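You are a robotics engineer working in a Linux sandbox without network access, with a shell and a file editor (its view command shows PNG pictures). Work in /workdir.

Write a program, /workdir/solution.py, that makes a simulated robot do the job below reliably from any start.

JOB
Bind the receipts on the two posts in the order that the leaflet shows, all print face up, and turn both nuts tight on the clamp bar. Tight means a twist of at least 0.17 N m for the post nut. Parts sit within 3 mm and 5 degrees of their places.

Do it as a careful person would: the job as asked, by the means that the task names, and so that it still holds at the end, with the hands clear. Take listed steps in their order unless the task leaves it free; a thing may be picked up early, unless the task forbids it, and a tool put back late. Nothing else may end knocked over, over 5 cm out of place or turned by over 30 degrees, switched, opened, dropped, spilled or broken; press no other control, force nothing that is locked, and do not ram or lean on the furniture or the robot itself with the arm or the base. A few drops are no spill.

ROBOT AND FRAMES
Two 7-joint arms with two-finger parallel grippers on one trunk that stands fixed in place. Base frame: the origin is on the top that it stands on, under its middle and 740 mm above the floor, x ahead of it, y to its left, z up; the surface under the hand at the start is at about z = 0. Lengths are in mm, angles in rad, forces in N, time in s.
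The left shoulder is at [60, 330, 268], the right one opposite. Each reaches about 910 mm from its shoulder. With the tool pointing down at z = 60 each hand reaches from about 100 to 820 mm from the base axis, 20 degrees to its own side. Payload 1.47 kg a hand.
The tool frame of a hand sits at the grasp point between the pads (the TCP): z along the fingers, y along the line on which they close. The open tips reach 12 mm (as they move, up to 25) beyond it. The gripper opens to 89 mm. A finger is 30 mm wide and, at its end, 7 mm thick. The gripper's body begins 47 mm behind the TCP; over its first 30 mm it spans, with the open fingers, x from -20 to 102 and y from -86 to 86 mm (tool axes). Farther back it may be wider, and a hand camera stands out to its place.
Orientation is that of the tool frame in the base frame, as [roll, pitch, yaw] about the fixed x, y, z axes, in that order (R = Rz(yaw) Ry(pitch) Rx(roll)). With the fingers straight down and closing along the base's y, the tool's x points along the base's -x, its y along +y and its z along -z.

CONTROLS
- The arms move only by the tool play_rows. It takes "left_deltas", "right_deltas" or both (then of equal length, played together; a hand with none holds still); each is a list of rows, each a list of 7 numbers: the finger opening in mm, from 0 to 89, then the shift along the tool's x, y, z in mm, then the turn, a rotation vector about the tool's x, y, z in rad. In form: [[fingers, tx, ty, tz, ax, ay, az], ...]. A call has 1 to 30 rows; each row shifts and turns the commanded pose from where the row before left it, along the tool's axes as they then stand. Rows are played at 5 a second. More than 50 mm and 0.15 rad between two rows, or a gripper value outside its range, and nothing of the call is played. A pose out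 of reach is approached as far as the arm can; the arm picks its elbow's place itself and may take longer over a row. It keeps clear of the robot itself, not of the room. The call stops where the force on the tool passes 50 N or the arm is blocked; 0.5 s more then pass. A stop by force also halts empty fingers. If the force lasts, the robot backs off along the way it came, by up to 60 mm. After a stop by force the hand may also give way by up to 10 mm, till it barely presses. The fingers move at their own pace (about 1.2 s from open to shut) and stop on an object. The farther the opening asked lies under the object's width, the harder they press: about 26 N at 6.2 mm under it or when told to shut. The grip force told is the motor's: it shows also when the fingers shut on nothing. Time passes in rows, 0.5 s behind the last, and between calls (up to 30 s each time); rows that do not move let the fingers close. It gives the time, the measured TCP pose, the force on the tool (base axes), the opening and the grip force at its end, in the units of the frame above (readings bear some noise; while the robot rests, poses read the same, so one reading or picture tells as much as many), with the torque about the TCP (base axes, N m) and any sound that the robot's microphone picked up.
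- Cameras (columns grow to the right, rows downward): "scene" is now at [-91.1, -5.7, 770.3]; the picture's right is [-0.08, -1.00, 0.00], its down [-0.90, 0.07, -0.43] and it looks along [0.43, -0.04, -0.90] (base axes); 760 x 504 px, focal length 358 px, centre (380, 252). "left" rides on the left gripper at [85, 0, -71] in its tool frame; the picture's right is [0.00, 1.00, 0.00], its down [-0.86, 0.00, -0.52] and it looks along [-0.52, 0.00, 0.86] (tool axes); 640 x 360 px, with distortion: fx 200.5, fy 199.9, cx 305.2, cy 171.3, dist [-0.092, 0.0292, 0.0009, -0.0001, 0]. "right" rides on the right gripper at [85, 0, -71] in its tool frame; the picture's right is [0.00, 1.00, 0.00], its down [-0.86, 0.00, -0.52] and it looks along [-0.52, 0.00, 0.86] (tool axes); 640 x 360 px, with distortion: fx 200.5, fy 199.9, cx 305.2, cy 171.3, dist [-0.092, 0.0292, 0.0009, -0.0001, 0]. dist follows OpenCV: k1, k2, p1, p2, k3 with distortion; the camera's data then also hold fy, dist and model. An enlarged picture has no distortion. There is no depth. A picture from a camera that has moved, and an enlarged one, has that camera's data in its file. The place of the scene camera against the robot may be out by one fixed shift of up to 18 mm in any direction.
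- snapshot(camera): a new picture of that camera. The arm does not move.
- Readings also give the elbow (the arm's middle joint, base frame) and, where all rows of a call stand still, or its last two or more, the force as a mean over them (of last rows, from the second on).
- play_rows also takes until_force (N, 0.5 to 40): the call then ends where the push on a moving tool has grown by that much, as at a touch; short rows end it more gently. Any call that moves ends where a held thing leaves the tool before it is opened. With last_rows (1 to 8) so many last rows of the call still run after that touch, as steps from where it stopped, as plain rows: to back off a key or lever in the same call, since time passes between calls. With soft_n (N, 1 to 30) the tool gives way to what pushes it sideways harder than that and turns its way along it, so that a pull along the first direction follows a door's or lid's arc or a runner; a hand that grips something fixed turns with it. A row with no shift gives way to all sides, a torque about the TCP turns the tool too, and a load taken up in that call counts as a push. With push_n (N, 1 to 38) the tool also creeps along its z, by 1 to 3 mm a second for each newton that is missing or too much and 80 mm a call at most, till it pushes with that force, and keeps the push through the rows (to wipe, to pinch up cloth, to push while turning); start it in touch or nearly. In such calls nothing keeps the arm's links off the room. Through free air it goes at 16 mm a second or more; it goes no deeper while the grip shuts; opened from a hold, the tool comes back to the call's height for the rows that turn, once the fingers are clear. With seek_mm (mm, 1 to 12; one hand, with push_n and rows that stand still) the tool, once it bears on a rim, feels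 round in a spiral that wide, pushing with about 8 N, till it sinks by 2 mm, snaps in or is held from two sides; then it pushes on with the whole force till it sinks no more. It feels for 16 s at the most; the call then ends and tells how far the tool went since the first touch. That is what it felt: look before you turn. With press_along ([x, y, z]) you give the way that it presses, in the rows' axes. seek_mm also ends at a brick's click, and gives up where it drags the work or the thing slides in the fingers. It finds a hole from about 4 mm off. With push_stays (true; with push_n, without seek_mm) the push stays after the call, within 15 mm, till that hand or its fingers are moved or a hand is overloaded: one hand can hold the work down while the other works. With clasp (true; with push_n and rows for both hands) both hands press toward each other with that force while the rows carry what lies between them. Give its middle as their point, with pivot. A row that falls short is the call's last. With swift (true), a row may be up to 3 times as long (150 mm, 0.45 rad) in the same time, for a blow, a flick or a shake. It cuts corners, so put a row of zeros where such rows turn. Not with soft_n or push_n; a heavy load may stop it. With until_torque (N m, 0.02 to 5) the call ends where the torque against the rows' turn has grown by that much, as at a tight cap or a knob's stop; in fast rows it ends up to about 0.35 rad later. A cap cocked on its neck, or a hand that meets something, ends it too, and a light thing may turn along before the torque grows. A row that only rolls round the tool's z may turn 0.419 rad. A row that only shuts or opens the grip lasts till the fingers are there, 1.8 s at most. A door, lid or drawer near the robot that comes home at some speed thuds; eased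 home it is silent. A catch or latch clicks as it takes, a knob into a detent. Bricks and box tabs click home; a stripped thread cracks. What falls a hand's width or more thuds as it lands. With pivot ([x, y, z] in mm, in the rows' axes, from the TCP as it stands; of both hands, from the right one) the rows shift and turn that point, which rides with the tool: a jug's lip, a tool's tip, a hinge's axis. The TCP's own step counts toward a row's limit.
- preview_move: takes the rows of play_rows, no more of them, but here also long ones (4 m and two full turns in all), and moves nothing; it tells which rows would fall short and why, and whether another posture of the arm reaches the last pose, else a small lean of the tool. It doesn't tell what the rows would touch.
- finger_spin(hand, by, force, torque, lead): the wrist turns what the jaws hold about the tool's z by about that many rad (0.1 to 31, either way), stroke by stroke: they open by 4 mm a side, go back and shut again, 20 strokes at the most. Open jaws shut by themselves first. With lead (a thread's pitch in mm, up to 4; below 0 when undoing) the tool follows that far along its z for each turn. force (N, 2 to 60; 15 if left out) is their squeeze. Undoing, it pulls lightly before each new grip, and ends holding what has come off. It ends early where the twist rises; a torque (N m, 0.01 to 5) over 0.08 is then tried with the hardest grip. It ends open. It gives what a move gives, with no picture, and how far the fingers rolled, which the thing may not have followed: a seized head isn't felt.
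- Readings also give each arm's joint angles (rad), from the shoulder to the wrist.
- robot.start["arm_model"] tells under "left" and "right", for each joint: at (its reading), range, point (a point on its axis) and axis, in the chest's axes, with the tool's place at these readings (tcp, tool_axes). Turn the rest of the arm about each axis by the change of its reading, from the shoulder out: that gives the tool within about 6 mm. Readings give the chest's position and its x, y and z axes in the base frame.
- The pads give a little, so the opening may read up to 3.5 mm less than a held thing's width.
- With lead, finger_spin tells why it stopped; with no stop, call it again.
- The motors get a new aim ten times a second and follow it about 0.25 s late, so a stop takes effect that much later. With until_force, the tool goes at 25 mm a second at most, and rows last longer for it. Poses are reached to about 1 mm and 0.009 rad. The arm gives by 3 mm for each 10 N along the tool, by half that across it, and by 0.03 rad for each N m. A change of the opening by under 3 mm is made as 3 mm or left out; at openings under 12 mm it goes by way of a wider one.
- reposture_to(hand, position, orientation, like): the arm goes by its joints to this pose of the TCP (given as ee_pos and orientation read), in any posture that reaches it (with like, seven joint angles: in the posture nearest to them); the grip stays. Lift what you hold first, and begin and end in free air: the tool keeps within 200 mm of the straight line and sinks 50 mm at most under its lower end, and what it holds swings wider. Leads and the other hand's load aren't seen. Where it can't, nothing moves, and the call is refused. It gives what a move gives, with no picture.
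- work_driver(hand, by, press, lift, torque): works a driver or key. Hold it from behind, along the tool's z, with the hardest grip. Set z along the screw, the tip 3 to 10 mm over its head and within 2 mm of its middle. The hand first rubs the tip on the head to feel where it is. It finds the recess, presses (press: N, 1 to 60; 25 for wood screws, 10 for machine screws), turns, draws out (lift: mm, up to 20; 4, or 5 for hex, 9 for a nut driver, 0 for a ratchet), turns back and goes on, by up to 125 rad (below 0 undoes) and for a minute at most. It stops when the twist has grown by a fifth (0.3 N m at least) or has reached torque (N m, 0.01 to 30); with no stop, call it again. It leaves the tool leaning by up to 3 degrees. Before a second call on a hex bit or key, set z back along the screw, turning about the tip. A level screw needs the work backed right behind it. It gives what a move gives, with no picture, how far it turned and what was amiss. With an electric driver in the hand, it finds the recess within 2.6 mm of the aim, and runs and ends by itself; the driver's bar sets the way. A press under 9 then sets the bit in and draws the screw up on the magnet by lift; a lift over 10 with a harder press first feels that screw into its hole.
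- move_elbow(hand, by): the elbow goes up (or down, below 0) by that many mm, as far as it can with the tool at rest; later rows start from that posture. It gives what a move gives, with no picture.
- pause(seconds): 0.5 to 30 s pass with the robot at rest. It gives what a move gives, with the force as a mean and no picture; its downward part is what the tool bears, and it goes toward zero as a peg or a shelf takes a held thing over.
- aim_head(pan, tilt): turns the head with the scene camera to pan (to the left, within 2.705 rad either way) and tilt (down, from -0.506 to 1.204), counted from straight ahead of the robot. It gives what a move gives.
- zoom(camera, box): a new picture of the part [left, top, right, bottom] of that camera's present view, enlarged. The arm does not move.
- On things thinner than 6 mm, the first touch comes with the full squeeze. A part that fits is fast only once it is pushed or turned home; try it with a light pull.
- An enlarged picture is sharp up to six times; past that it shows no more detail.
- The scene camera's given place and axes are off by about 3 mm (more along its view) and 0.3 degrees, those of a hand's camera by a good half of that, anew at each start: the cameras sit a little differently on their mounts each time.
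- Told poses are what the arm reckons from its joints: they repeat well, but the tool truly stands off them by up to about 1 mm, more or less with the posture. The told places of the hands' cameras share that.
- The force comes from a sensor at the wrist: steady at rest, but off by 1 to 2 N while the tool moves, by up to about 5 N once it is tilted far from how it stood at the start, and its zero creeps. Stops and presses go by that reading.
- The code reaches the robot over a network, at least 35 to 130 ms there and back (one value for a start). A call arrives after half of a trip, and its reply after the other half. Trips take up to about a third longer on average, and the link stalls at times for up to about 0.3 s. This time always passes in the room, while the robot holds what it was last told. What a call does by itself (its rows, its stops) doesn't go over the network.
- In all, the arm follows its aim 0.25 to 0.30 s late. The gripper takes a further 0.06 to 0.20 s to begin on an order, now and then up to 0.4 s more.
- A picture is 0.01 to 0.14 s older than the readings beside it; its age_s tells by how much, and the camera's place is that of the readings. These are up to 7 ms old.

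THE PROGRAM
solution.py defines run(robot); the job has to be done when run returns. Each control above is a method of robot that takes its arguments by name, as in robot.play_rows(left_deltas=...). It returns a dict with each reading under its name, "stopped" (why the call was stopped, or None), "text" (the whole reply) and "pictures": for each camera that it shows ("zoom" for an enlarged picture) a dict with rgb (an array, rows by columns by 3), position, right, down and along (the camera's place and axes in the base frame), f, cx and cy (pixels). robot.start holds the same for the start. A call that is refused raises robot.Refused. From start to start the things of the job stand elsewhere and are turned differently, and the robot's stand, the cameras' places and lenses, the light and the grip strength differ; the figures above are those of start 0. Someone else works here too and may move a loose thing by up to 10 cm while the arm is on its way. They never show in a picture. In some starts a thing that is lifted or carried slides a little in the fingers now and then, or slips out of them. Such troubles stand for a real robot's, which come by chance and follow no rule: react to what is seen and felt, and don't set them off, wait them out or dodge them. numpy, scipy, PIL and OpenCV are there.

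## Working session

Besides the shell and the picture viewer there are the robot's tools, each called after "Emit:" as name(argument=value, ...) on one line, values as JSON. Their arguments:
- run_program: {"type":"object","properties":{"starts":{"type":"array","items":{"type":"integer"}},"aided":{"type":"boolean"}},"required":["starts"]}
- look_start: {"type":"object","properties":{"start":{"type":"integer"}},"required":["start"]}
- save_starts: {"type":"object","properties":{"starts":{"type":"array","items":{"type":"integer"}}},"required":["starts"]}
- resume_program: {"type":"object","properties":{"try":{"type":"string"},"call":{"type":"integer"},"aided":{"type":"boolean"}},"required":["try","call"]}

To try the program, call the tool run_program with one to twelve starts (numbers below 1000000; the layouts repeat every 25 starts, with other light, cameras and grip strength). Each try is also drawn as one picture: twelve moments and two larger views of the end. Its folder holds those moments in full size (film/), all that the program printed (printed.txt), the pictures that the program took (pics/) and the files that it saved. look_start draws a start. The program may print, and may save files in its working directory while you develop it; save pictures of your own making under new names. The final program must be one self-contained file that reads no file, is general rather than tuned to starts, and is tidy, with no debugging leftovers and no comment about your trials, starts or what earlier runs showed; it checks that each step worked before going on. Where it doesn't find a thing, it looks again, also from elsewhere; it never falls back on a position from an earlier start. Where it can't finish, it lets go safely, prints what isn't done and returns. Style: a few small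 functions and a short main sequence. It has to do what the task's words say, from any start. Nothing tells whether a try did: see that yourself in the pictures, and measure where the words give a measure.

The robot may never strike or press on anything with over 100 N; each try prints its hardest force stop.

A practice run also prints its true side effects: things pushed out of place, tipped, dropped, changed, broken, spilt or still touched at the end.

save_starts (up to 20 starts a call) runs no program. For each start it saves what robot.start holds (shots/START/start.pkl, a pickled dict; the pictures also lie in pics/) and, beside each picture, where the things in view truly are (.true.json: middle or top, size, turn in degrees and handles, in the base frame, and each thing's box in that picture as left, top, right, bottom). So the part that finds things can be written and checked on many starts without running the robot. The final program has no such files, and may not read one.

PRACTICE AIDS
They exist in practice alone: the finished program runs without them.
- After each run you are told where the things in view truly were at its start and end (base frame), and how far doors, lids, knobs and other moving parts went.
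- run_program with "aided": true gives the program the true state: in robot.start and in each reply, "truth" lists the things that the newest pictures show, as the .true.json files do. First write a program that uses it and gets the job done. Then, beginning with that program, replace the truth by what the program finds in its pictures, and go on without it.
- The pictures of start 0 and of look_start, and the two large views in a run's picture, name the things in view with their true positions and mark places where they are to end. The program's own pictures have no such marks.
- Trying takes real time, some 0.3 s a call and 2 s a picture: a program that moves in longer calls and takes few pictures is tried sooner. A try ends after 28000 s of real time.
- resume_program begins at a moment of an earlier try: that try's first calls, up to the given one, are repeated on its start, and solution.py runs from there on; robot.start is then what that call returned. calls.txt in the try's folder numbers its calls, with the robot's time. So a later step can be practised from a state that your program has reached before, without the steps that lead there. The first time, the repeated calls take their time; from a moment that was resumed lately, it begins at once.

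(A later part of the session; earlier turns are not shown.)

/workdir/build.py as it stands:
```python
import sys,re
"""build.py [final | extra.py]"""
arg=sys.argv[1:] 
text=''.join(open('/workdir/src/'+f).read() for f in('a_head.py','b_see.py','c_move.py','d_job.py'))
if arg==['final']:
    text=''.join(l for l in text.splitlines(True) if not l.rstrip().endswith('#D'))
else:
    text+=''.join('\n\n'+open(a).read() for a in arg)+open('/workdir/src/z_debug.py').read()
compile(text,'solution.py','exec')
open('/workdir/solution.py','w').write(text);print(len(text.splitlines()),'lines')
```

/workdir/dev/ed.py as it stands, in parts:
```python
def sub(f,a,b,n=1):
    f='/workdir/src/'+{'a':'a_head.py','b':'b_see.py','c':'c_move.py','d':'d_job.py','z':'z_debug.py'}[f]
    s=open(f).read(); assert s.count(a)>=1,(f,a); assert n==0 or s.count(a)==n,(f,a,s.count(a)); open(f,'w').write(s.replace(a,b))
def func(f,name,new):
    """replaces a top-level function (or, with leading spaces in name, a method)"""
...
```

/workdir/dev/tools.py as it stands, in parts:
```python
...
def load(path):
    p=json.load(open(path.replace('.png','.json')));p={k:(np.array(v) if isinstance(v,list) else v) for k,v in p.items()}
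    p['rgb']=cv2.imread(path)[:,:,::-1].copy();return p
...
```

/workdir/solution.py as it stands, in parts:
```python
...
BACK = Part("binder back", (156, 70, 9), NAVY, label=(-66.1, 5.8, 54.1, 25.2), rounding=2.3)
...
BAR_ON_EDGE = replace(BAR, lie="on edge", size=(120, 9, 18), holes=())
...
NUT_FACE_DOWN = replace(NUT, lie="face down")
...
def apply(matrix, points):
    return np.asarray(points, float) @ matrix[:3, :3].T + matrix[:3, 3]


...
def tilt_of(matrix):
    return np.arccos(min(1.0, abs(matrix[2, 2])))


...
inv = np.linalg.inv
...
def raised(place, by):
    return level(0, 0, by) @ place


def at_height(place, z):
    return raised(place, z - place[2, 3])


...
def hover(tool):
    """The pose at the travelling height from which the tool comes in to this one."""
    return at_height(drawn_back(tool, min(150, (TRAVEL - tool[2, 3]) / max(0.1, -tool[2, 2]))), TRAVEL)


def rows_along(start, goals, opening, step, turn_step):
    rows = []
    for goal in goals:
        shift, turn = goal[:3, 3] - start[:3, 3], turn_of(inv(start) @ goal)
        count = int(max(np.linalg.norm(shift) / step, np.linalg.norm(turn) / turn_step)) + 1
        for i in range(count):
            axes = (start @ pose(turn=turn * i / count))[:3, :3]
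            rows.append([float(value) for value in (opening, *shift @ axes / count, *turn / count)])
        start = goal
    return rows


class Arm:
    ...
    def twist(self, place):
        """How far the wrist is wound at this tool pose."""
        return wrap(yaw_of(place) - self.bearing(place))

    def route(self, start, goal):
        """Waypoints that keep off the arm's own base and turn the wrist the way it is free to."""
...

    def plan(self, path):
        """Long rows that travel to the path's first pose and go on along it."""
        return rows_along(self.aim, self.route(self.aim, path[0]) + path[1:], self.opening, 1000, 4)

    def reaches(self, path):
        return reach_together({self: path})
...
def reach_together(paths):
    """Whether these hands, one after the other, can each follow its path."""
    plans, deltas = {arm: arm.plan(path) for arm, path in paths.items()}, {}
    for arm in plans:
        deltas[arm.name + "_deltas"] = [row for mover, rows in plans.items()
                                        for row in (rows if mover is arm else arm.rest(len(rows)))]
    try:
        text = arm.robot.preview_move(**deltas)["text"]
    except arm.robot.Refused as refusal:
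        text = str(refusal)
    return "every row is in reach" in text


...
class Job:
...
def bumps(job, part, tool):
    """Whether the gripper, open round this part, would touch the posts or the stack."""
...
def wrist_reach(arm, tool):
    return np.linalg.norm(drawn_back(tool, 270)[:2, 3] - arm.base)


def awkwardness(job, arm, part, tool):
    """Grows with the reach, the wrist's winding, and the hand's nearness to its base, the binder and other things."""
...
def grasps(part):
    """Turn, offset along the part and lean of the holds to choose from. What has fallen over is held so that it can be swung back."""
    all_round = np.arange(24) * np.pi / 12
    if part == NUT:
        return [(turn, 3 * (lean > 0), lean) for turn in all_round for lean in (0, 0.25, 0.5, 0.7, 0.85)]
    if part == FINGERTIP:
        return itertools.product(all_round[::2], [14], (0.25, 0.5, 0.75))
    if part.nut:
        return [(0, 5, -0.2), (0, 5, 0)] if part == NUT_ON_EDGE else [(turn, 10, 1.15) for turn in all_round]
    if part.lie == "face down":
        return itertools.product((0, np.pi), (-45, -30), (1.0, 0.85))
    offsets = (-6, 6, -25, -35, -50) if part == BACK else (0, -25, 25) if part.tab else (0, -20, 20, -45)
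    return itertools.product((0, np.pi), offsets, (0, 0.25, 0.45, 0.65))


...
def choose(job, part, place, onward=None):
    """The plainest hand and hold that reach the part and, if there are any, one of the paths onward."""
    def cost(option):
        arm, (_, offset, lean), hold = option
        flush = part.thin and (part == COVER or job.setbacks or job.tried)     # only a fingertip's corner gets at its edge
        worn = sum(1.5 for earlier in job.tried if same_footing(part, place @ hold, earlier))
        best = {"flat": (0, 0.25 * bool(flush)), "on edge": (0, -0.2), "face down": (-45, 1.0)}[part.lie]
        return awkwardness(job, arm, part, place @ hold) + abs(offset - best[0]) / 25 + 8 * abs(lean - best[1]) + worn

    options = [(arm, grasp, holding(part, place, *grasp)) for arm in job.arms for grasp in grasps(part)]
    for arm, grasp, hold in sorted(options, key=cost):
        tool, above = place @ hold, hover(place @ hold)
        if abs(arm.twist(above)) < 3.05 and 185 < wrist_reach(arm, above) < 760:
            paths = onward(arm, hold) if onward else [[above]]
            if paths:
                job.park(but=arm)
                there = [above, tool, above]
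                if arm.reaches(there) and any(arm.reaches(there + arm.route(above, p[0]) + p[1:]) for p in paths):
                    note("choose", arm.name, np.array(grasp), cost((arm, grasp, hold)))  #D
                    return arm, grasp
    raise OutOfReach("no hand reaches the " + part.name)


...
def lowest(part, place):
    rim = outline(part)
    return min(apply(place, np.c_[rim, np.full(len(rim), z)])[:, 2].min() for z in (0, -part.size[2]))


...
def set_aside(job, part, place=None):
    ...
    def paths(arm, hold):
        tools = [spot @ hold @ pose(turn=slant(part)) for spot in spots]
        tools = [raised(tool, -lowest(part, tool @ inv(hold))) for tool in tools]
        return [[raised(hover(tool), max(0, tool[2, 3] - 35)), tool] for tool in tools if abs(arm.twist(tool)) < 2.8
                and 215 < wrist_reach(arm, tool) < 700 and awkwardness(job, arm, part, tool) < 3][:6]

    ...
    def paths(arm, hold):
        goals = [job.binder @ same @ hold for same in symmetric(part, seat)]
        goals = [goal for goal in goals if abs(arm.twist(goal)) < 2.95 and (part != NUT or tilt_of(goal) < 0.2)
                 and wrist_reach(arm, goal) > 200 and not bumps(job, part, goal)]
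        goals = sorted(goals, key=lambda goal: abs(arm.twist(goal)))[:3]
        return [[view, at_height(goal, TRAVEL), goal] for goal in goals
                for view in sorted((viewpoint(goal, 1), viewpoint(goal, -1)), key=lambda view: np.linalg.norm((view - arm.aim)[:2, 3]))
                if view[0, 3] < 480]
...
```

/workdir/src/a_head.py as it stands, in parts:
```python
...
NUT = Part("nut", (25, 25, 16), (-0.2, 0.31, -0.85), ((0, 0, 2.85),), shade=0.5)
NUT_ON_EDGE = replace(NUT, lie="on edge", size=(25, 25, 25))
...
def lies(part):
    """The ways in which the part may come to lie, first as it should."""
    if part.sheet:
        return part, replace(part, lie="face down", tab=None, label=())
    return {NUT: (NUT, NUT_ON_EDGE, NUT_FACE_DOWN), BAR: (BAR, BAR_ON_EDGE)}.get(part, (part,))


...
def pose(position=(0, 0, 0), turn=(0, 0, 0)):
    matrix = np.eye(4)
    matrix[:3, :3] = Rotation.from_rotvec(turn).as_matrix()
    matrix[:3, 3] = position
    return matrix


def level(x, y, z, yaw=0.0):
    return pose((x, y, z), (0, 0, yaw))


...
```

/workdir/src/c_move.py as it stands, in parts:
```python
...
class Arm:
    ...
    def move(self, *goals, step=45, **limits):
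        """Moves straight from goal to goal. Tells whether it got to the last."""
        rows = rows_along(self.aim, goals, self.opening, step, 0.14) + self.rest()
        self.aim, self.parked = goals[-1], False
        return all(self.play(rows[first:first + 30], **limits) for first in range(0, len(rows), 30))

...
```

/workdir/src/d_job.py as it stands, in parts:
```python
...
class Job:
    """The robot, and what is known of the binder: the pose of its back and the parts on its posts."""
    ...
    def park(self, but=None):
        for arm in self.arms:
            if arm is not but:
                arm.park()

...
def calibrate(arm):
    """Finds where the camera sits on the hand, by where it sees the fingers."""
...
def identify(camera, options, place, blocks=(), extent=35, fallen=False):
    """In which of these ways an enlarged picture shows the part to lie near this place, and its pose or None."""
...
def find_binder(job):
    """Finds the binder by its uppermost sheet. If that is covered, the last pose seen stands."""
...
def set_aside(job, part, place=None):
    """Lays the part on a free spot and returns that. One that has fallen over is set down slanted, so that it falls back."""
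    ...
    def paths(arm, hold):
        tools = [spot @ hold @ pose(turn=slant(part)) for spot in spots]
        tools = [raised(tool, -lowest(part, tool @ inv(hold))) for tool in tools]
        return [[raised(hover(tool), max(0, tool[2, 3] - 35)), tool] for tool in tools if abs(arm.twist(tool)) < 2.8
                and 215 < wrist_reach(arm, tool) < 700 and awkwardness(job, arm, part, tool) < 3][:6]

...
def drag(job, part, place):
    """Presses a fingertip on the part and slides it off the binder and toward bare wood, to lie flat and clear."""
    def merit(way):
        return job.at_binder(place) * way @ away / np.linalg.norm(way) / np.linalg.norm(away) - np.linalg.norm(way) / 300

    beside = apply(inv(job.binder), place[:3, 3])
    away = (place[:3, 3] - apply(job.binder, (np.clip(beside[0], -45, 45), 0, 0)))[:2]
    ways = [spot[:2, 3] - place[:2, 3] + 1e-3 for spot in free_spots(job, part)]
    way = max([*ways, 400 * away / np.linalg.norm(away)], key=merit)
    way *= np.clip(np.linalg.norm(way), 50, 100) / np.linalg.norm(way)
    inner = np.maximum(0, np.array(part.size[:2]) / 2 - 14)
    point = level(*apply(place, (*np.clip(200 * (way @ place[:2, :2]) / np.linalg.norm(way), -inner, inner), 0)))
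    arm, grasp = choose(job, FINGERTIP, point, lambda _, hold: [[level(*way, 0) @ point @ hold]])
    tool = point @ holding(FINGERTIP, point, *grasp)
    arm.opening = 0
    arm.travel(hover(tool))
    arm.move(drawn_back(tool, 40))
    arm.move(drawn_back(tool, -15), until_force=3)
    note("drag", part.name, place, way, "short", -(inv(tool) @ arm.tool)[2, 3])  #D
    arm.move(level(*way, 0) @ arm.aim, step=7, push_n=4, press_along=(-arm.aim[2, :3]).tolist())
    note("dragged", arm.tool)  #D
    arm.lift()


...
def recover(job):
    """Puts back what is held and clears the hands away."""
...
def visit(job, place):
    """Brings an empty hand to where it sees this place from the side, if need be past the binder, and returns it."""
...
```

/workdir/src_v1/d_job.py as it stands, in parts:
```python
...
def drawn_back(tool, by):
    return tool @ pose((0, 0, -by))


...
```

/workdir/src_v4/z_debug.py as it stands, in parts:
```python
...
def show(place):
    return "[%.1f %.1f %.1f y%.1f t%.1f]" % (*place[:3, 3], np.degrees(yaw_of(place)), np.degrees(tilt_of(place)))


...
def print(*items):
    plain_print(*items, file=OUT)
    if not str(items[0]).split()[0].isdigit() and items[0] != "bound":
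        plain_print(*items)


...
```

View /workdir/runs/044_start0/film/07_438s.png

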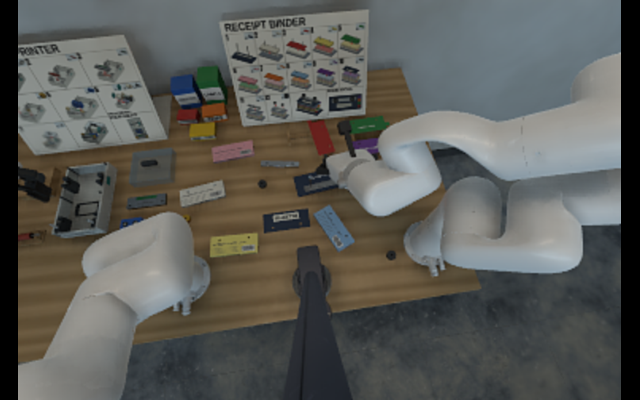

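```bash
cd /workdir && cat dev/ed.py && cat > dev/e.py <<'EOF'
from ed import *
sub('d_job.py','''        tools = [spot @ hold @ pose(turn=slant(part)) for spot in spots]
''','''        tools = [spot @ level(-hold[0, 3] * (part.lie == "face down"), 0, 0) @ hold @ pose(turn=slant(part)) for spot in spots]
''')
sub('d_job.py','''    inner = np.maximum(0, np.array(part.size[:2]) / 2 - 14)
''','''    inner = np.maximum(0, np.array(part.size[:2]) / 2 - 14) * job.chance.choice((0.3, 1, 1))
''')
sub('d_job.py','''    arm.move(drawn_back(tool, 40))
    arm.move(drawn_back(tool, -15), until_force=3)
''','''    arm.move(drawn_back(tool, 40))
    arm.move(drawn_back(tool, -15), step=2.5, until_force=3)
''')
EOF
cd dev && python e.py && cd .. && cat > dev/x15.py <<'EOF'
def truth(job):
    job.park()
    things = [t for t in job.head.robot.snapshot(camera="scene")["truth"] if t["name"] == "post nut" and t["centre"][0] > 100]
    print("RES", [(t["centre"], t["yaw"], t["tilt"]) for t in things])
    return things[0]


def seen(job):
    near = truth(job)
    place = level(*near["centre"][:2], 16)
    return identify(visit(job, place), lies(NUT), place, fallen=True)


def run(robot):
    global slant
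    job = Job(robot)
    for arm in job.arms:
        calibrate(arm)
    find_binder(job)
    true_slant = slant
    for wrong in (1, 1, 2, 2, 1, 2):
        job.setbacks = 1
        try:
            for _ in range(wrong):
                lie, place = seen(job)
                job.tried = []
                slant = lambda part: {NUT: (0, 1.1, 0), NUT_ON_EDGE: (0, -1.1, 0)}.get(part, (0, 0, 0))
                set_aside(job, lie, place)
        except Setback as trouble:
            print("RES failed to upset", trouble); recover(job)
        slant = true_slant
        print("RES righting")
        for _ in range(5):
            try:
                lie, place = seen(job)
                print("RES seen", lie.lie, place is not None and show(place))
                if lie == NUT or place is None:
                    break
                job.tried = []
                set_aside(job, lie, place)
            except Setback as trouble:
                print("RES failed", trouble); recover(job)
EOF
python build.py dev/x15.py
```

```text
def sub(f,a,b,n=1):
    f='/workdir/src/'+{'a':'a_head.py','b':'b_see.py','c':'c_move.py','d':'d_job.py','z':'z_debug.py'}[f]
    s=open(f).read(); assert s.count(a)>=1,(f,a); assert n==0 or s.count(a)==n,(f,a,s.count(a)); open(f,'w').write(s.replace(a,b))
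def func(f,name,new):
    """replaces a top-level function (or, with leading spaces in name, a method)"""
    import re
    p='/workdir/src/'+{'a':'a_head.py','b':'b_see.py','c':'c_move.py','d':'d_job.py','z':'z_debug.py'}[f]
    s=open(p).read();ind=name[:len(name)-len(name.lstrip())];name=name.strip()
    m=re.search(r'^%sdef %s\(.*\n(?:(?:%s[ ]+.*)?\n)*'%(ind,name,ind),s,re.M);assert m,name
    old=m.group(0);tail=old[len(old.rstrip('\n')):]
    open(p,'w').write(s[:m.start()]+(new.strip('\n')+tail if new else '')+s[m.end():])
Traceback (most recent call last):
  File "/workdir/dev/e.py", line 2, in <module>
    sub('d_job.py','''        tools = [spot @ hold @ pose(turn=slant(part)) for spot in spots]
    ~~~^^^^^^^^^^^^^^^^^^^^^^^^^^^^^^^^^^^^^^^^^^^^^^^^^^^^^^^^^^^^^^^^^^^^^^^^^^^^^^^^^^^^^^^
    ''','''        tools = [spot @ level(-hold[0, 3] * (part.lie == "face down"), 0, 0) @ hold @ pose(turn=slant(part)) for spot in spots]
    ^^^^^^^^^^^^^^^^^^^^^^^^^^^^^^^^^^^^^^^^^^^^^^^^^^^^^^^^^^^^^^^^^^^^^^^^^^^^^^^^^^^^^^^^^^^^^^^^^^^^^^^^^^^^^^^^^^^^^^^^^^^^^^^^^^^^^^
    ''')
    ^^^^
  File "/workdir/dev/ed.py", line 2, in sub
    f='/workdir/src/'+{'a':'a_head.py','b':'b_see.py','c':'c_move.py','d':'d_job.py','z':'z_debug.py'}[f]
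                      ~~~~~~~~~~~~~~~~~~~~~~~~~~~~~~~~~~~~~~~~~~~~~~~~~~~~~~~~~~~~~~~~~~~~~~~~~~~~~~~~^^^
KeyError: 'd_job.py'
python3.13: can't open file '/workdir/dev/build.py': [Errno 2] No such file or directory
```

Emit:
run_program(starts=[0], aided=true)

```text
start 0: the program crashed; ended at 698 s after 480 calls; force stops 1, the hardest at 50 N; side effects: none; picture: runs/045_start0/film.png
truly, at the start (base frame, mm): binder back middle [305.0, -68.0, 44.0], turned 91.0 degrees; receipt wad middle [306.0, 291.0, 6.0], turned -82.0 degrees; tab divider middle [309.0, -259.0, 13.0], turned -88.0 degrees; receipt wad middle [133.0, 201.0, 6.0], turned -93.0 degrees; tab divider middle [479.0, -254.0, 13.0], turned -88.0 degrees; receipt wad middle [443.0, 196.0, 6.0], turned -85.0 degrees; tab divider middle [224.0, -261.0, 13.0], turned -88.0 degrees; receipt wad middle [140.0, -77.0, 6.0], turned -158.0 degrees; tab divider middle [394.0, -256.0, 13.0], turned -88.0 degrees; binder cover middle [449.0, -15.0, 11.0], turned -107.0 degrees; clamp bar middle [377.0, 24.0, 5.0], turned -91.0 degrees; post nut middle [40.0, -223.0, 8.0], turned 110.0 degrees; post nut middle [308.0, 115.0, 8.0], turned 137.0 degrees; divider rest middle [352.0, -250.0, 6.0], turned -88.0 degrees; leaflet middle [632.0, -50.0, 133.0], turned -92.0 degrees; cover rest middle [475.0, -40.0, 6.0], turned -90.0 degrees
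truly, at the end (base frame, mm): binder back middle [309.0, -85.0, 44.0], turned 90.0 degrees; receipt wad middle [306.0, 291.0, 6.0], turned -82.0 degrees; tab divider middle [408.0, -300.0, 17.0], turned -146.0 degrees; receipt wad middle [133.0, 200.0, 6.0], turned -93.0 degrees; tab divider middle [478.0, -255.0, 13.0], turned -89.0 degrees; receipt wad middle [443.0, 196.0, 6.0], turned -85.0 degrees; tab divider middle [225.0, -261.0, 13.0], turned -88.0 degrees; receipt wad middle [142.0, -76.0, 6.0], turned -165.0 degrees; tab divider middle [384.0, -276.0, 11.0], turned -88.0 degrees; binder cover middle [265.0, 86.0, 2.0], turned 90.0 degrees; clamp bar middle [377.0, 24.0, 5.0], turned -91.0 degrees; post nut middle [40.0, -223.0, 8.0], turned 110.0 degrees; post nut middle [308.0, 115.0, 8.0], turned 137.0 degrees; ribbon cassette middle [230.0, 480.0, 16.0], turned -90.0 degrees; thumb nut middle [230.0, 395.0, 8.0], turned -90.0 degrees; print head middle [305.0, 455.0, 6.0], turned -90.0 degrees
.0, 8.0], -65.0, 167)]
Setback: the cover had to be put right first
RES binder cover [([238.0, 154.0, 2.0], 90.0, 0)]
RES binder cover [([265.0, 86.0, 2.0], 90.0, 0)]
RES divider [([319.0, -382.0, 1.0], -177.0, 180), ([479.0, -254.0, 13.0], -88.0, 0), ([224.0, -261.0, 13.0], -88.0, 0), ([394.0, -256.0, 13.0], -88.0, 0)]
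Setback: the right hand was stopped on its way
Setback: the red divider had to be put right first
Setback: the right hand was stopped on its way
Setback: the right hand was stopped on its way
Setback: the right hand was stopped on its way
Setback: the right hand was stopped on its way
Setback: the right hand was stopped on its way
Setback: the right hand was stopped on its way
Setback: the right hand was stopped on its way
Setback: the right hand was stopped on its way
Setback: the right hand was stopped on its way
Setback: the right hand was stopped on its way
end: robot time 698, calls 480, cpu 140
Traceback (most recent call last):
  File "solution.py", line 1455, in run
    plain_run(Spy(robot))
    ~~~~~~~~~^^^^^^^^^^^^
  File "solution.py", line 1382, in run
    insist(job, set_aside, part)
    ~~~~~~^^^^^^^^^^^^^^^^^^^^^^
  File "solution.py", line 1336, in insist
    raise trouble
  File "solution.py", line 1331, in insist
    return step(job, *arguments)
  File "solution.py", line 983, in set_aside
    arm, hold = fetch(job, part, paths) if place is None else pick(job, part, place, paths)
                ~~~~~^^^^^^^^^^^^^^^^^^
  File "solution.py", line 952, in fetch
    set_aside(job, lie, place)
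    ~~~~~~~~~^^^^^^^^^^^^^^^^^
  File "solution.py", line 983, in set_aside
    arm, hold = fetch(job, part, paths) if place is None else pick(job, part, place, paths)
                                                              ~~~~^^^^^^^^^^^^^^^^^^^^^^^^^
  File "solution.py", line 927, in pick
    arm, hold = grasp_at(job, part, place, onward)
                ~~~~~~~~^^^^^^^^^^^^^^^^^^^^^^^^^^
  File "solution.py", line 906, in grasp_at
    arm.travel(hover(place @ holding(part, place, *grasp)))
    ~~~~~~~~~~^^^^^^^^^^^^^^^^^^^^^^^^^^^^^^^^^^^^^^^^^^^^^
  File "solution.py", line 572, in travel
    raise Setback("the %s hand was stopped on its way" % self.name)
<run_path>.Setback: the right hand was stopped on its way
```

```bash
cd /workdir; ls dev/x15.py; grep -n "RES divider" runs/045_start0/notes.txt | head -2; sed -n '/RES divider/,$p' runs/045_start0/notes.txt | cut -c1-330 | head -70
```

```text
69:RES divider [([319.0, -382.0, 1.0], -177.0, 180), ([479.0, -254.0, 13.0], -88.0, 0), ([224.0, -261.0, 13.0], -88.0, 0), ([394.0, -256.0, 13.0], -88.0, 0)]
RES divider [([319.0, -382.0, 1.0], -177.0, 180), ([479.0, -254.0, 13.0], -88.0, 0), ([224.0, -261.0, 13.0], -88.0, 0), ([394.0, -256.0, 13.0], -88.0, 0)]
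 295 #225 spots [180.0 40.0 1.5 y67.5 t0.0] [204.0 -149.0 1.5 y22.5 t0.0] [360.0 148.0 1.5 y135.0 t0.0] [414.0 -116.0 1.5 y90.0 t0.0]
 295 #226 survey red divider 35
 295 #227 examine red divider face down 0.91 [338.2 -390.5 -9.8 y2.8 t0.1] [] 36
 299 #230 examine red divider face down 0.94 [326.1 -381.5 1.4 y2.9 t0.1] [] 37
 304 #233 spots [180.0 43.0 1.5 y67.5 t0.0] [204.0 -149.0 1.5 y22.5 t0.0] [411.0 -119.0 1.5 y112.5 t0.0] [363.0 145.0 1.5 y135.0 t0.0]
 304 #239 choose right [  3.14 -45.     0.85] 6.83
 310 #241 examine red divider face down 0.64 [325.7 -382.0 2.3 y3.1 t1.1] [] 39
 318 #245 take red divider [386.7 -378.5 27.7 y-177.3 t47.6] short -2.77 [-0.43 -0.31 -0.33] width 47.60
 329 #256 choose right [  3.14 -30.     0.85] 6.77
 335 #258 examine red divider face down 0.81 [325.4 -384.0 1.6 y2.5 t1.1] [] 40
 342 #260   ! right [368.6 -381.9 24.8 y-177.8 t47.8] w 64.80 F [-0.5, -0.1, 0.6] stopped in row 4 (right hand): the force on the tool changed by as much as was asked; the  []
 345 #262 take red divider [371.4 -381.9 26.8 y-177.9 t47.6] short -1.41 [ 0.07 -0.6   0.99] width 54.80
 352 #272   ! right [432.9 -267.8 204.8 y-134.1 t15.9] w 47.60 F [-0.1, 0.1, -0.2] stopped in row 7 (right hand): the held thing left the tool; the commanded pose is now the ['heard: thud']
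Setback: the right hand was stopped on its way
 359 #276 survey binder back 41
 359 #277 examine binder back flat 0.70 [322.1 -92.8 -3.0 y89.9 t0.2] [] 42
 359 #278 spots [165.0 40.0 1.5 y135.0 t0.0] [369.0 -392.0 1.5 y0.0 t0.0] [204.0 -149.0 1.5 y22.5 t0.0] [363.0 145.0 1.5 y135.0 t0.0]
 359 #279 survey red divider 44
 359 #280 examine red divider face down 0.72 [444.6 -287.4 1.5 y24.7 t0.1] [] 45
 372 #283 examine red divider face down 0.81 [430.0 -277.8 14.5 y24.7 t0.1] [] 46
 377 #286 spots [165.0 40.0 1.5 y135.0 t0.0] [369.0 -392.0 1.5 y0.0 t0.0] [204.0 -149.0 1.5 y22.5 t0.0] [360.0 148.0 1.5 y135.0 t0.0]
 377 #289 spots [180.0 37.0 1.5 y67.5 t0.0] [369.0 -392.0 1.5 y0.0 t0.0] [204.0 -149.0 1.5 y22.5 t0.0] [363.0 145.0 1.5 y135.0 t0.0]
 377 #291 choose right [ 0.   14.    0.25] 1.41
 384 #294   ! right [397.3 -311.2 42.1 y0.1 t14.4] w 0.00 F [-0.3, 0.0, 0.6] stopped in row 2 (right hand): the force on the tool changed by as much as was asked; the  []
 384 #294 drag red divider [430.0 -277.8 14.5 y24.7 t0.1] [-47.14 -88.19] short -0.21
 388 #295 dragged [349.0 -399.1 27.1 y0.1 t14.5]
Setback: the red divider had to be put right first
 394 #300 survey binder back 49
 394 #301 examine binder back flat 0.68 [322.0 -92.8 -3.0 y89.9 t0.1] [] 50
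 394 #302 spots [180.0 37.0 1.5 y67.5 t0.0] [204.0 -149.0 1.5 y22.5 t0.0] [414.0 -119.0 1.5 y112.5 t0.0] [378.0 151.0 1.5 y90.0 t0.0]
 394 #303 survey red divider 52
 394 #304 examine red divider face down 0.62 [428.8 -306.9 2.0 y33.7 t1.4] [] 53
 407 #307 examine red divider face down 0.91 [413.2 -296.1 18.1 y33.7 t0.1] [] 54
 412 #310 spots [165.0 40.0 1.5 y135.0 t0.0] [204.0 -149.0 1.5 y22.5 t0.0] [414.0 -119.0 1.5 y112.5 t0.0] [363.0 145.0 1.5 y135.0 t0.0]
 412 #313 choose right [  3.14 -45.     0.85] 8.25
 419 #314   ! right [543.6 -196.6 156.2 y-145.3 t48.1] w 88.80 F [0.0, -0.3, -0.1] stopped in row 21 (right hand): the arm was blocked (hand on something outside); the comma ['the right wrist leant on something, up to 100 N', 'hardest press of base, trunk or arm so far: 79 N']
Setback: the right hand was stopped on its way
 419 #315   ! right [543.8 -196.3 156.6 y-145.2 t48.1] w 88.80 F [-0.3, -0.1, 0.0]  ['hardest press of base, trunk or arm so far: 79 N']
 424 #316   ! right [199.4 -520.2 300.7 y0.0 t0.1] w 88.80 F [-0.5, 0.2, -0.4]  ['hardest press of base, trunk or arm so far: 79 N']
 425 #318 survey binder back 56
 425 #319 examine binder back flat 0.70 [322.0 -92.8 -3.0 y89.9 t0.2] [] 57
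 425 #320 spots [180.0 40.0 1.5 y67.5 t0.0] [204.0 -149.0 1.5 y22.5 t0.0] [414.0 -119.0 1.5 y90.0 t0.0] [378.0 151.0 1.5 y90.0 t0.0]
 425 #321 survey red divider 59
 425 #322 examine red divider face down 0.62 [428.7 -306.9 2.1 y33.7 t1.3] [] 60
 438 #324   ! right [344.8 -236.1 149.5 y33.6 t0.1] w 88.80 F [-0.5, -0.2, -0.2]  ['hardest press of base, trunk or arm so far: 79 N']
 438 #325 examine red divider face down 0.94 [413.3 -296.2 18.1 y33.6 t0.0] [] 61
 442 #326   ! right [199.5 -520.2 299.9 y0.1 t0.2] w 88.80 F [-0.3, -0.3, -0.2]  ['hardest press of base, trunk or arm so far: 79 N']
 443 #328 spots [165.0 40.0 1.5 y135.0 t0.0] [204.0 -149.0 1.5 y22.5 t0.0] [411.0 -119.0 1.5 y90.0 t0.0] [360.0 148.0 1.5 y135.0 t0.0]
 443 #331 choose right [  3.14 -45.     0.85] 8.26
 448 #332   ! right [555.4 -198.4 153.2 y-144.7 t48.1] w 88.80 F [-1.7, 0.3, 0.0] stopped in row 21 (right hand): the arm was blocked (hand on something outside); the comma ['the right wrist leant on something, up to 54 N', 'hardest press of base, trunk or arm so far: 79 N']
Setback: the right hand was stopped on its way
 449 #333   ! right [555.0 -198.7 154.0 y-144.7 t48.2] w 88.80 F [-1.6, -0.3, -0.3]  ['the right wrist leant on something, up to 14 N', 'hardest press of base, trunk or arm so far: 79 N']
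 454 #334   ! right [199.5 -519.8 302.8 y0.0 t0.2] w 88.80 F [-0.1, -0.1, -0.3]  ['the right wrist leant on something, up to 16 N', 'hardest press of base, trunk or arm so far: 79 N']
 455 #336 survey binder back 63
 455 #337 examine binder back flat 0.70 [322.1 -92.8 -3.0 y89.9 t0.1] [] 64
 455 #338 spots [165.0 43.0 1.5 y135.0 t0.0] [204.0 -149.0 1.5 y22.5 t0.0] [414.0 -119.0 1.5 y90.0 t0.0] [381.0 151.0 1.5 y90.0 t0.0]
 455 #339 survey red divider 66
 455 #340 examine red divider face down 0.62 [428.9 -307.0 1.8 y33.7 t1.4] [] 67
 468 #342   ! right [345.1 -236.0 149.7 y33.9 t0.1] w 88.80 F [-0.4, -0.1, -0.1]  ['hardest press of base, trunk or arm so far: 79 N']
 468 #343 examine red divider face down 0.94 [413.1 -296.0 18.2 y33.7 t0.1] [] 68
 472 #344   ! right [199.5 -519.2 300.0 y0.2 t0.2] w 88.80 F [-0.4, 0.0, -0.1]  ['hardest press of base, trunk or arm so far: 79 N']
 473 #346 spots [165.0 40.0 1.5 y135.0 t0.0] [204.0 -149.0 1.5 y22.5 t0.0] [411.0 -122.0 1.5 y112.5 t0.0] [360.0 148.0 1.5 y135.0 t0.0]
 473 #349 choose right [  3.14 -45.     0.85] 8.25
 478 #350   ! right [557.1 -198.2 152.3 y-144.9 t47.7] w 88.80 F [-1.7, -0.7, 0.7] stopped in row 21 (right hand): the force on the tool passed its limit at 50 N (the readin ['the right wrist leant on something, up to 44 N', 'hardest press of base, trunk or arm so far: 79 N']
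Setback: the right hand was stopped on its way
 479 #351   ! right [556.8 -198.3 152.5 y-145.0 t47.8] w 88.80 F [-1.7, -0.6, 0.4]  ['hardest press of base, trunk or arm so far: 79 N']
 484 #352   ! right [198.8 -518.4 303.8 y-0.2 t0.1] w 88.80 F [-0.4, -0.1, -0.2]  ['hardest press of base, trunk or arm so far: 79 N']
 485 #354 survey binder back 70
 485 #355 examine binder back flat 0.71 [322.0 -92.8 -2.9 y89.9 t0.1] [] 71ls: cannot access 'dev/x15.py': No such file or directory
```

View /workdir/runs/045_start0/film.png

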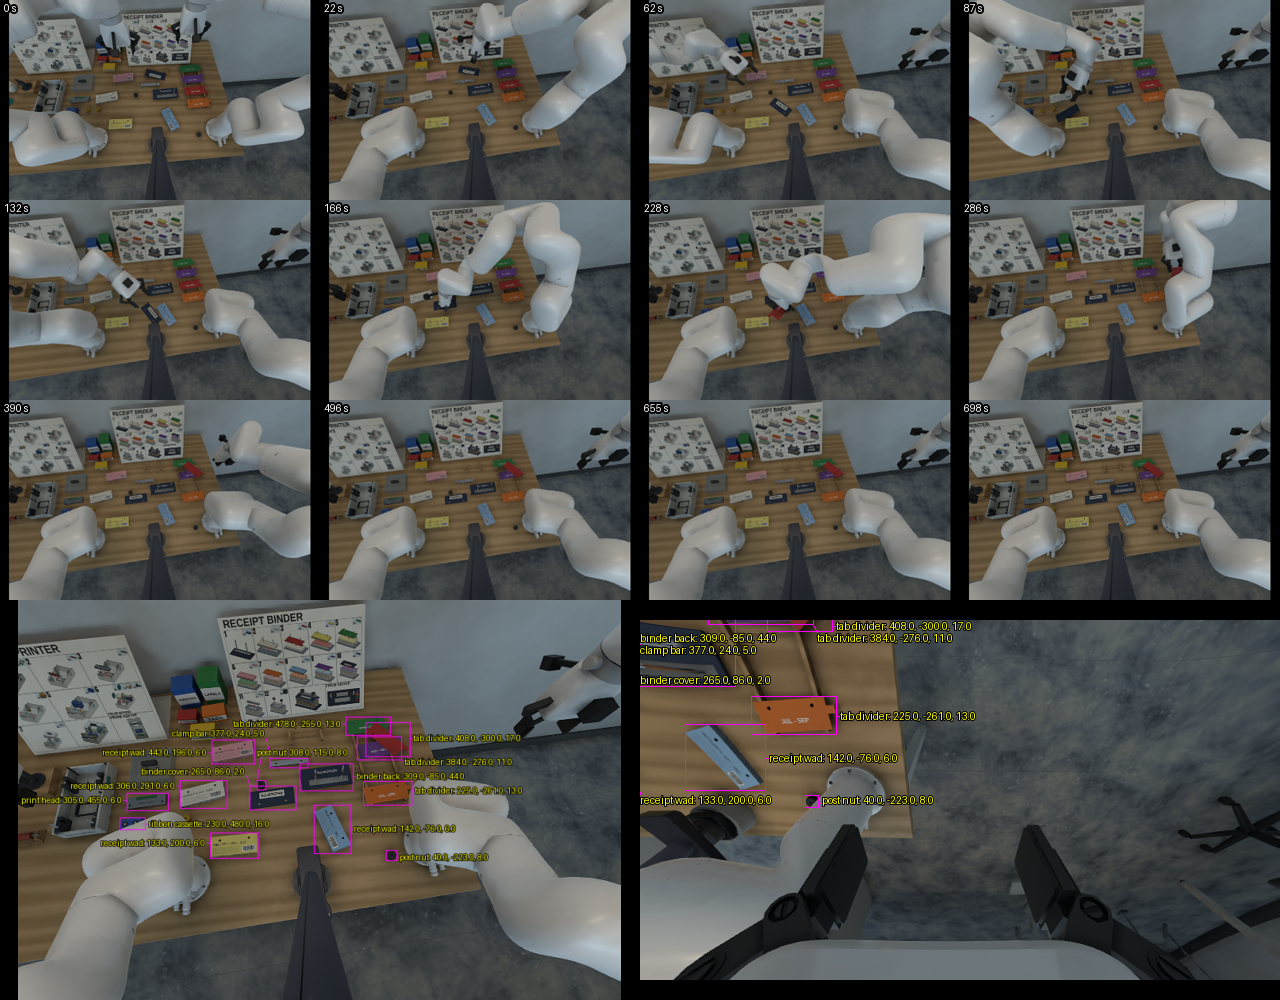

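```bash
cd /workdir && python - <<'EOF'
import json,glob
for s in range(25):
    f=glob.glob(f'shots/{s}/pics/*scene*.true.json')
    if not f: print(s,'none'); continue
    T=json.load(open(f[0]));T=T if isinstance(T,list) else T.get('things',T)
    L=[t for t in T if 'leaflet' in t['name']]
    far=max((t for t in T if any(k in t['name'] for k in('wad','tab div','binder','clamp bar','post nut'))),key=lambda t:t['centre'][0])
    print(s,[(t['centre'],t['size'],t['yaw'],t.get('tilt')) for t in L],'| far',far['name'],far['centre'],far['yaw'])
EOF
grep -l "leant on" runs/*/notes.txt | head -20; grep -h "hardest press" runs/03[0-9]_*/notes.txt | grep -o "hardest press[^']*" | sort | uniq -c
```

```text
0 [([632.0, -50.0, 133.0], [420.0, 193.0, 265.0], -92.0, 0)] | far tab divider [479.0, -254.0, 13.0] -88.0
1 [([627.0, -107.0, 133.0], [420.0, 193.0, 265.0], -90.0, 0)] | far receipt wad [484.0, 111.0, 6.0] -87.0
2 [] | far receipt wad [458.0, 101.0, 6.0] -86.0
3 [([631.0, -23.0, 133.0], [420.0, 193.0, 265.0], -89.0, 0)] | far receipt wad [477.0, 160.0, 6.0] -89.0
4 [([629.0, -40.0, 133.0], [420.0, 193.0, 265.0], -90.0, 0)] | far receipt wad [478.0, 101.0, 6.0] -87.0
5 [([623.0, -155.0, 133.0], [420.0, 193.0, 265.0], -90.0, 0)] | far receipt wad [475.0, 55.0, 6.0] -96.0
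6 [([625.0, -51.0, 133.0], [420.0, 193.0, 265.0], -91.0, 0)] | far receipt wad [481.0, 145.0, 6.0] -89.0
7 [] | far receipt wad [427.0, 160.0, 6.0] -89.0
8 [([582.0, -2.0, 133.0], [420.0, 193.0, 265.0], -92.0, 0)] | far tab divider [431.0, -209.0, 13.0] -90.0
9 [([629.0, -40.0, 133.0], [420.0, 193.0, 265.0], -90.0, 0)] | far receipt wad [477.0, 160.0, 6.0] -89.0
10 [([625.0, -36.0, 133.0], [420.0, 193.0, 265.0], -91.0, 0)] | far tab divider [476.0, -270.0, 13.0] -91.0
11 [([629.0, -40.0, 133.0], [420.0, 193.0, 265.0], -90.0, 0)] | far receipt wad [479.0, 151.0, 6.0] -93.0
12 [] | far receipt wad [473.0, -134.0, 6.0] 88.0
13 [([581.0, -4.0, 133.0], [420.0, 193.0, 265.0], -91.0, 0)] | far receipt wad [425.0, 191.0, 6.0] -89.0
14 [] | far receipt wad [474.0, -53.0, 6.0] -95.0
15 [([635.0, -34.0, 133.0], [420.0, 193.0, 265.0], -91.0, 0)] | far tab divider [477.0, -252.0, 13.0] -90.0
16 [([579.0, 10.0, 133.0], [420.0, 193.0, 265.0], -90.0, 0)] | far binder cover [426.0, -260.0, 15.0] -167.0
17 [([579.0, 27.0, 133.0], [420.0, 193.0, 265.0], -88.0, 0)] | far receipt wad [423.0, 200.0, 6.0] -95.0
18 [([629.0, -29.0, 133.0], [420.0, 193.0, 265.0], -89.0, 0)] | far post nut [486.0, -135.0, 8.0] 10.0
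19 [([629.0, -73.0, 133.0], [420.0, 193.0, 265.0], -90.0, 0)] | far receipt wad [482.0, 89.0, 6.0] -88.0
20 [([627.0, -131.0, 133.0], [420.0, 193.0, 265.0], -89.0, 0)] | far receipt wad [477.0, 110.0, 6.0] -89.0
21 [] | far receipt wad [434.0, -105.0, 6.0] -94.0
22 [([584.0, 22.0, 133.0], [420.0, 193.0, 265.0], -90.0, 0)] | far receipt wad [434.0, 201.0, 6.0] -97.0
23 [([629.0, -40.0, 133.0], [420.0, 193.0, 265.0], -90.0, 0)] | far tab divider [477.0, -214.0, 13.0] -92.0
24 [] | far receipt wad [483.0, -85.0, 6.0] -95.0
runs/045_start0/notes.txt
```

```bash
cd /workdir && python - <<'EOF'
import cv2,glob,numpy as np
ims=[cv2.imread(glob.glob(f'shots/{s}/pics/*scene.png')[0]) for s in (2,7,12,14,21,24)]
ims=[cv2.resize(i,(570,378)) for i in ims]
cv2.imwrite('view/a.png',np.vstack([np.hstack(ims[:3]),np.hstack(ims[3:])]))
EOF
```

```text
(no output)
```

View /workdir/view/a.png

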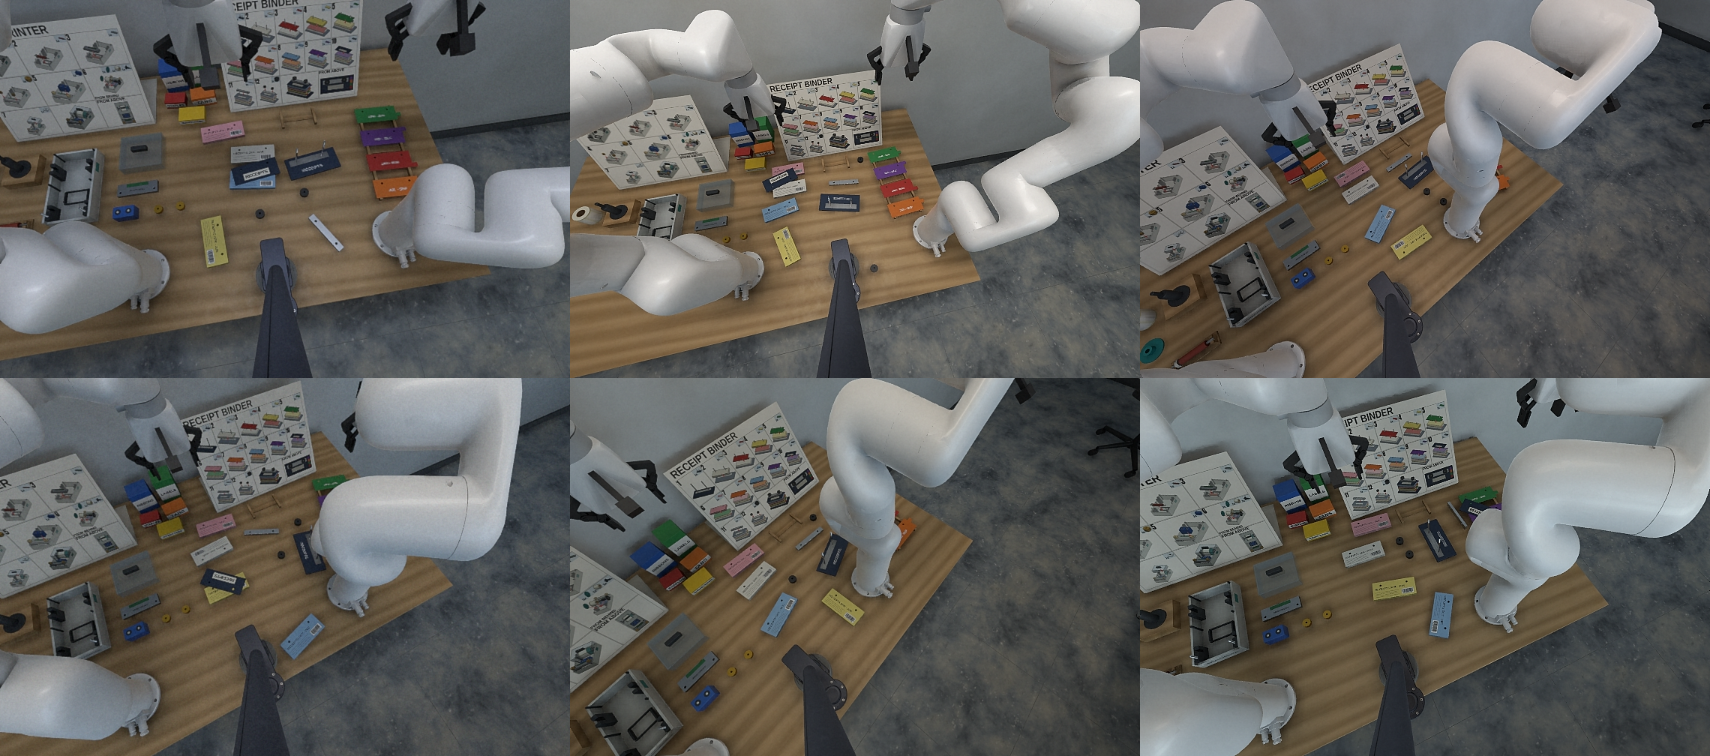

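```bash
cd /workdir && cat > dev/e.py <<'EOF'
from ed import *
sub('c','''def rows_along(''','''def near_wall(tool):
    """Whether the wrist comes near the wall behind the top, or the leaflet that leans against it."""
    x, _, z = apply(tool, [(0, 0, -150), (0, 0, -270)]).T
    return (x > 430 + 0.7 * np.minimum(z, 240)).any()


def rows_along(''')
sub('c','''    def plan(self, path):
        """Long rows that travel to the path's first pose and go on along it."""
        return rows_along(self.aim, self.route(self.aim, path[0]) + path[1:], self.opening, 1000, 4)

''','')
sub('c','''    plans, deltas = {arm: arm.plan(path) for arm, path in paths.items()}, {}
''','''    paths = {arm: arm.route(arm.aim, path[0]) + path[1:] for arm, path in paths.items()}
    if any(near_wall(tool) for path in paths.values() for tool in path):
        return False
    plans, deltas = {arm: rows_along(arm.aim, path, arm.opening, 1000, 4) for arm, path in paths.items()}, {}
''')
func('d','slant','''
def tipped(part, hold):
    """The tool's pose over a spot from which the part, once let go, falls one step nearer to lying as it should."""
    if part.sheet and tilt_of(hold) > 0.8:
        return level(-hold[0, 3], 0, 0) @ hold @ pose(turn=(0, -2, 0))
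    return hold @ pose(turn={BAR_ON_EDGE: (0.65, 0, 0), NUT_ON_EDGE: (0, 1.2, 0), NUT_FACE_DOWN: (0, -1.4, 0)}.get(part, (0, 0, 0)))
''')
sub('d','''        tools = [spot @ hold @ pose(turn=slant(part)) for spot in spots]
        tools = [raised(tool, -lowest(part, tool @ inv(hold))) for tool in tools]
''','''        tool = tipped(part, hold)
        tools = [at_height(spot, -lowest(part, tool @ inv(hold))) @ tool for spot in spots]
''')
sub('d','''    if part.lie == "face down":
        return itertools.product((0, np.pi), (-45, -30), (1.0, 0.85))
    offsets = (-6, 6, -25, -35, -50) if part == BACK else (0, -25, 25) if part.tab else (0, -20, 20, -45)
    return itertools.product((0, np.pi), offsets, (0, 0.25, 0.45, 0.65))
''','''    if part.lie == "face down":
        return [*itertools.product((0, np.pi), (-45, -30), (1.0, 0.85)), *itertools.product((0, np.pi), (0, -25), [0.25])]
    offsets = (-6, 6, -25, -35, -50) if part == BACK else (0, -25, 25) if part.tab else (0, -20, 20, -45)
    return itertools.product((0, np.pi), offsets, (0, 0.25, 0.45, 0.65))
''')
sub('d','''        if abs(arm.twist(above)) < 3.05 and 185 < wrist_reach(arm, above) < 760:
''','''        if abs(arm.twist(above)) < 3.05 and 185 < wrist_reach(arm, above) < 760 and not bumps(job, part, tool):
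''')
sub('d','''    inner = np.maximum(0, np.array(part.size[:2]) / 2 - 14)
''','''    inner = np.maximum(0, np.array(part.size[:2]) / 2 - 14) * job.chance.choice((0.3, 1, 1))
''')
sub('d','''    arm.move(drawn_back(tool, 40))
    arm.move(drawn_back(tool, -15), until_force=3)
''','''    arm.move(drawn_back(tool, 40))
    arm.move(drawn_back(tool, -15), step=2.5, until_force=3)
''')
sub('d','''and 215 < wrist_reach(arm, tool) < 700 and awkwardness(job, arm, part, tool) < 3][:6]''','''and 215 < wrist_reach(arm, tool) < 700 and awkwardness(job, arm, part, tool) < 3 and not near_wall(hover(tool))][:6]''')
EOF
(cd dev && python e.py) && cat > dev/x15.py <<'EOF'
def truth(job):
    job.park()
    things = [t for t in job.head.robot.snapshot(camera="scene")["truth"] if t["name"] == "post nut" and t["centre"][0] > 100]
    print("RES", [(t["centre"], t["yaw"], t["tilt"]) for t in things])
    return things[0]


def seen(job):
    near = truth(job)
    place = level(*near["centre"][:2], 16)
    return identify(visit(job, place), lies(NUT), place, fallen=True)


def run(robot):
    global tipped
    job = Job(robot)
    for arm in job.arms:
        calibrate(arm)
    find_binder(job)
    true_tipped = tipped
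    for wrong in (1, 1, 2, 2, 1, 2):
        job.setbacks = 1
        try:
            for _ in range(wrong):
                lie, place = seen(job)
                if place is None:
                    break
                job.tried = []
                tipped = lambda part, hold: hold @ pose(turn={NUT: (0, 1.1, 0), NUT_ON_EDGE: (0, -1.0, 0)}.get(part, (0, 0, 0)))
                set_aside(job, lie, place)
        except Setback as trouble:
            print("RES failed to upset", trouble); recover(job)
        tipped = true_tipped
        print("RES righting")
        for _ in range(5):
            try:
                lie, place = seen(job)
                print("RES seen", lie.lie, place is not None and show(place))
                if lie == NUT or place is None:
                    break
                job.tried = []
                set_aside(job, lie, place)
            except Setback as trouble:
                print("RES failed", trouble); recover(job)
EOF
python build.py dev/x15.py && grep -n "slant(\|\.plan(" solution.py; grep -c "def near_wall" solution.py; grep -c "RES righting" solution.py
```

```text
1479 lines
1
1
```

Emit:
run_program(starts=[0], aided=true)

```text
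start 0: the program ran to its end; ended at 498 s after 331 calls; force stops 0; side effects: none; picture: runs/046_start0/film.png
truly, at the start (base frame, mm): binder back middle [305.0, -68.0, 44.0], turned 91.0 degrees; receipt wad middle [306.0, 291.0, 6.0], turned -82.0 degrees; tab divider middle [309.0, -259.0, 13.0], turned -88.0 degrees; receipt wad middle [133.0, 201.0, 6.0], turned -93.0 degrees; tab divider middle [479.0, -254.0, 13.0], turned -88.0 degrees; receipt wad middle [443.0, 196.0, 6.0], turned -85.0 degrees; tab divider middle [224.0, -261.0, 13.0], turned -88.0 degrees; receipt wad middle [140.0, -77.0, 6.0], turned -158.0 degrees; tab divider middle [394.0, -256.0, 13.0], turned -88.0 degrees; binder cover middle [449.0, -15.0, 11.0], turned -107.0 degrees; clamp bar middle [377.0, 24.0, 5.0], turned -91.0 degrees; post nut middle [40.0, -223.0, 8.0], turned 110.0 degrees; post nut middle [308.0, 115.0, 8.0], turned 137.0 degrees; divider rest middle [352.0, -250.0, 6.0], turned -88.0 degrees; leaflet middle [632.0, -50.0, 133.0], turned -92.0 degrees; cover rest middle [475.0, -40.0, 6.0], turned -90.0 degrees
truly, at the end (base frame, mm): binder back middle [305.0, -68.0, 44.0], turned 91.0 degrees; receipt wad middle [306.0, 291.0, 6.0], turned -82.0 degrees; tab divider middle [309.0, -259.0, 13.0], turned -88.0 degrees; receipt wad middle [133.0, 201.0, 6.0], turned -93.0 degrees; tab divider middle [479.0, -254.0, 13.0], turned -88.0 degrees; receipt wad middle [443.0, 196.0, 6.0], turned -85.0 degrees; tab divider middle [224.0, -261.0, 13.0], turned -88.0 degrees; receipt wad middle [140.0, -77.0, 6.0], turned -158.0 degrees; tab divider middle [394.0, -256.0, 13.0], turned -88.0 degrees; binder cover middle [449.0, -15.0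, 11.0], turned -107.0 degrees; clamp bar middle [377.0, 24.0, 5.0], turned -91.0 degrees; post nut middle [40.0, -223.0, 8.0], turned 110.0 degrees; post nut middle [207.0, 95.0, 8.0], turned 173.0 degrees; thumb nut middle [230.0, 335.0, 8.0], turned -90.0 degrees; thumb nut middle [230.0, 395.0, 8.0], turned -90.0 degrees; print head middle [305.0, 455.0, 6.0], turned -90.0 degrees
RES [([308.0, 115.0, 8.0], 137.0, 0)]
RES righting
RES [([184.0, 23.0, 8.0], 67.0, 0)]
RES seen flat [183.4 21.1 16.1 y-1.0 t0.0]
RES [([184.0, 23.0, 8.0], 67.0, 0)]
RES righting
RES [([261.0, 53.0, 8.0], 34.0, 0)]
RES seen flat [260.8 52.3 17.6 y-0.0 t0.0]
RES [([261.0, 53.0, 8.0], 34.0, 0)]
RES [([282.0, 161.0, 8.0], 109.0, 0)]
RES righting
RES [([194.0, 26.0, 8.0], 34.0, 0)]
RES seen flat [193.1 25.5 18.1 y-0.0 t0.0]
RES [([194.0, 26.0, 8.0], 34.0, 0)]
RES [([275.0, 51.0, 8.0], 0.0, 0)]
RES righting
RES [([164.0, 16.0, 8.0], -74.0, 0)]
RES seen flat [163.3 14.6 16.1 y-1.1 t0.0]
RES [([164.0, 16.0, 8.0], -74.0, 0)]
RES righting
RES [([231.0, 98.0, 8.0], 170.0, 0)]
RES seen flat [230.5 98.2 17.8 y-0.0 t0.0]
RES [([231.0, 98.0, 8.0], 170.0, 0)]
RES [([307.0, 164.0, 8.0], 4.0, 0)]
RES righting
RES [([207.0, 95.0, 8.0], 173.0, 0)]
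RES seen flat [207.1 94.2 16.1 y-1.1 t0.0]
end: robot time 497, calls 331, cpu 27
```

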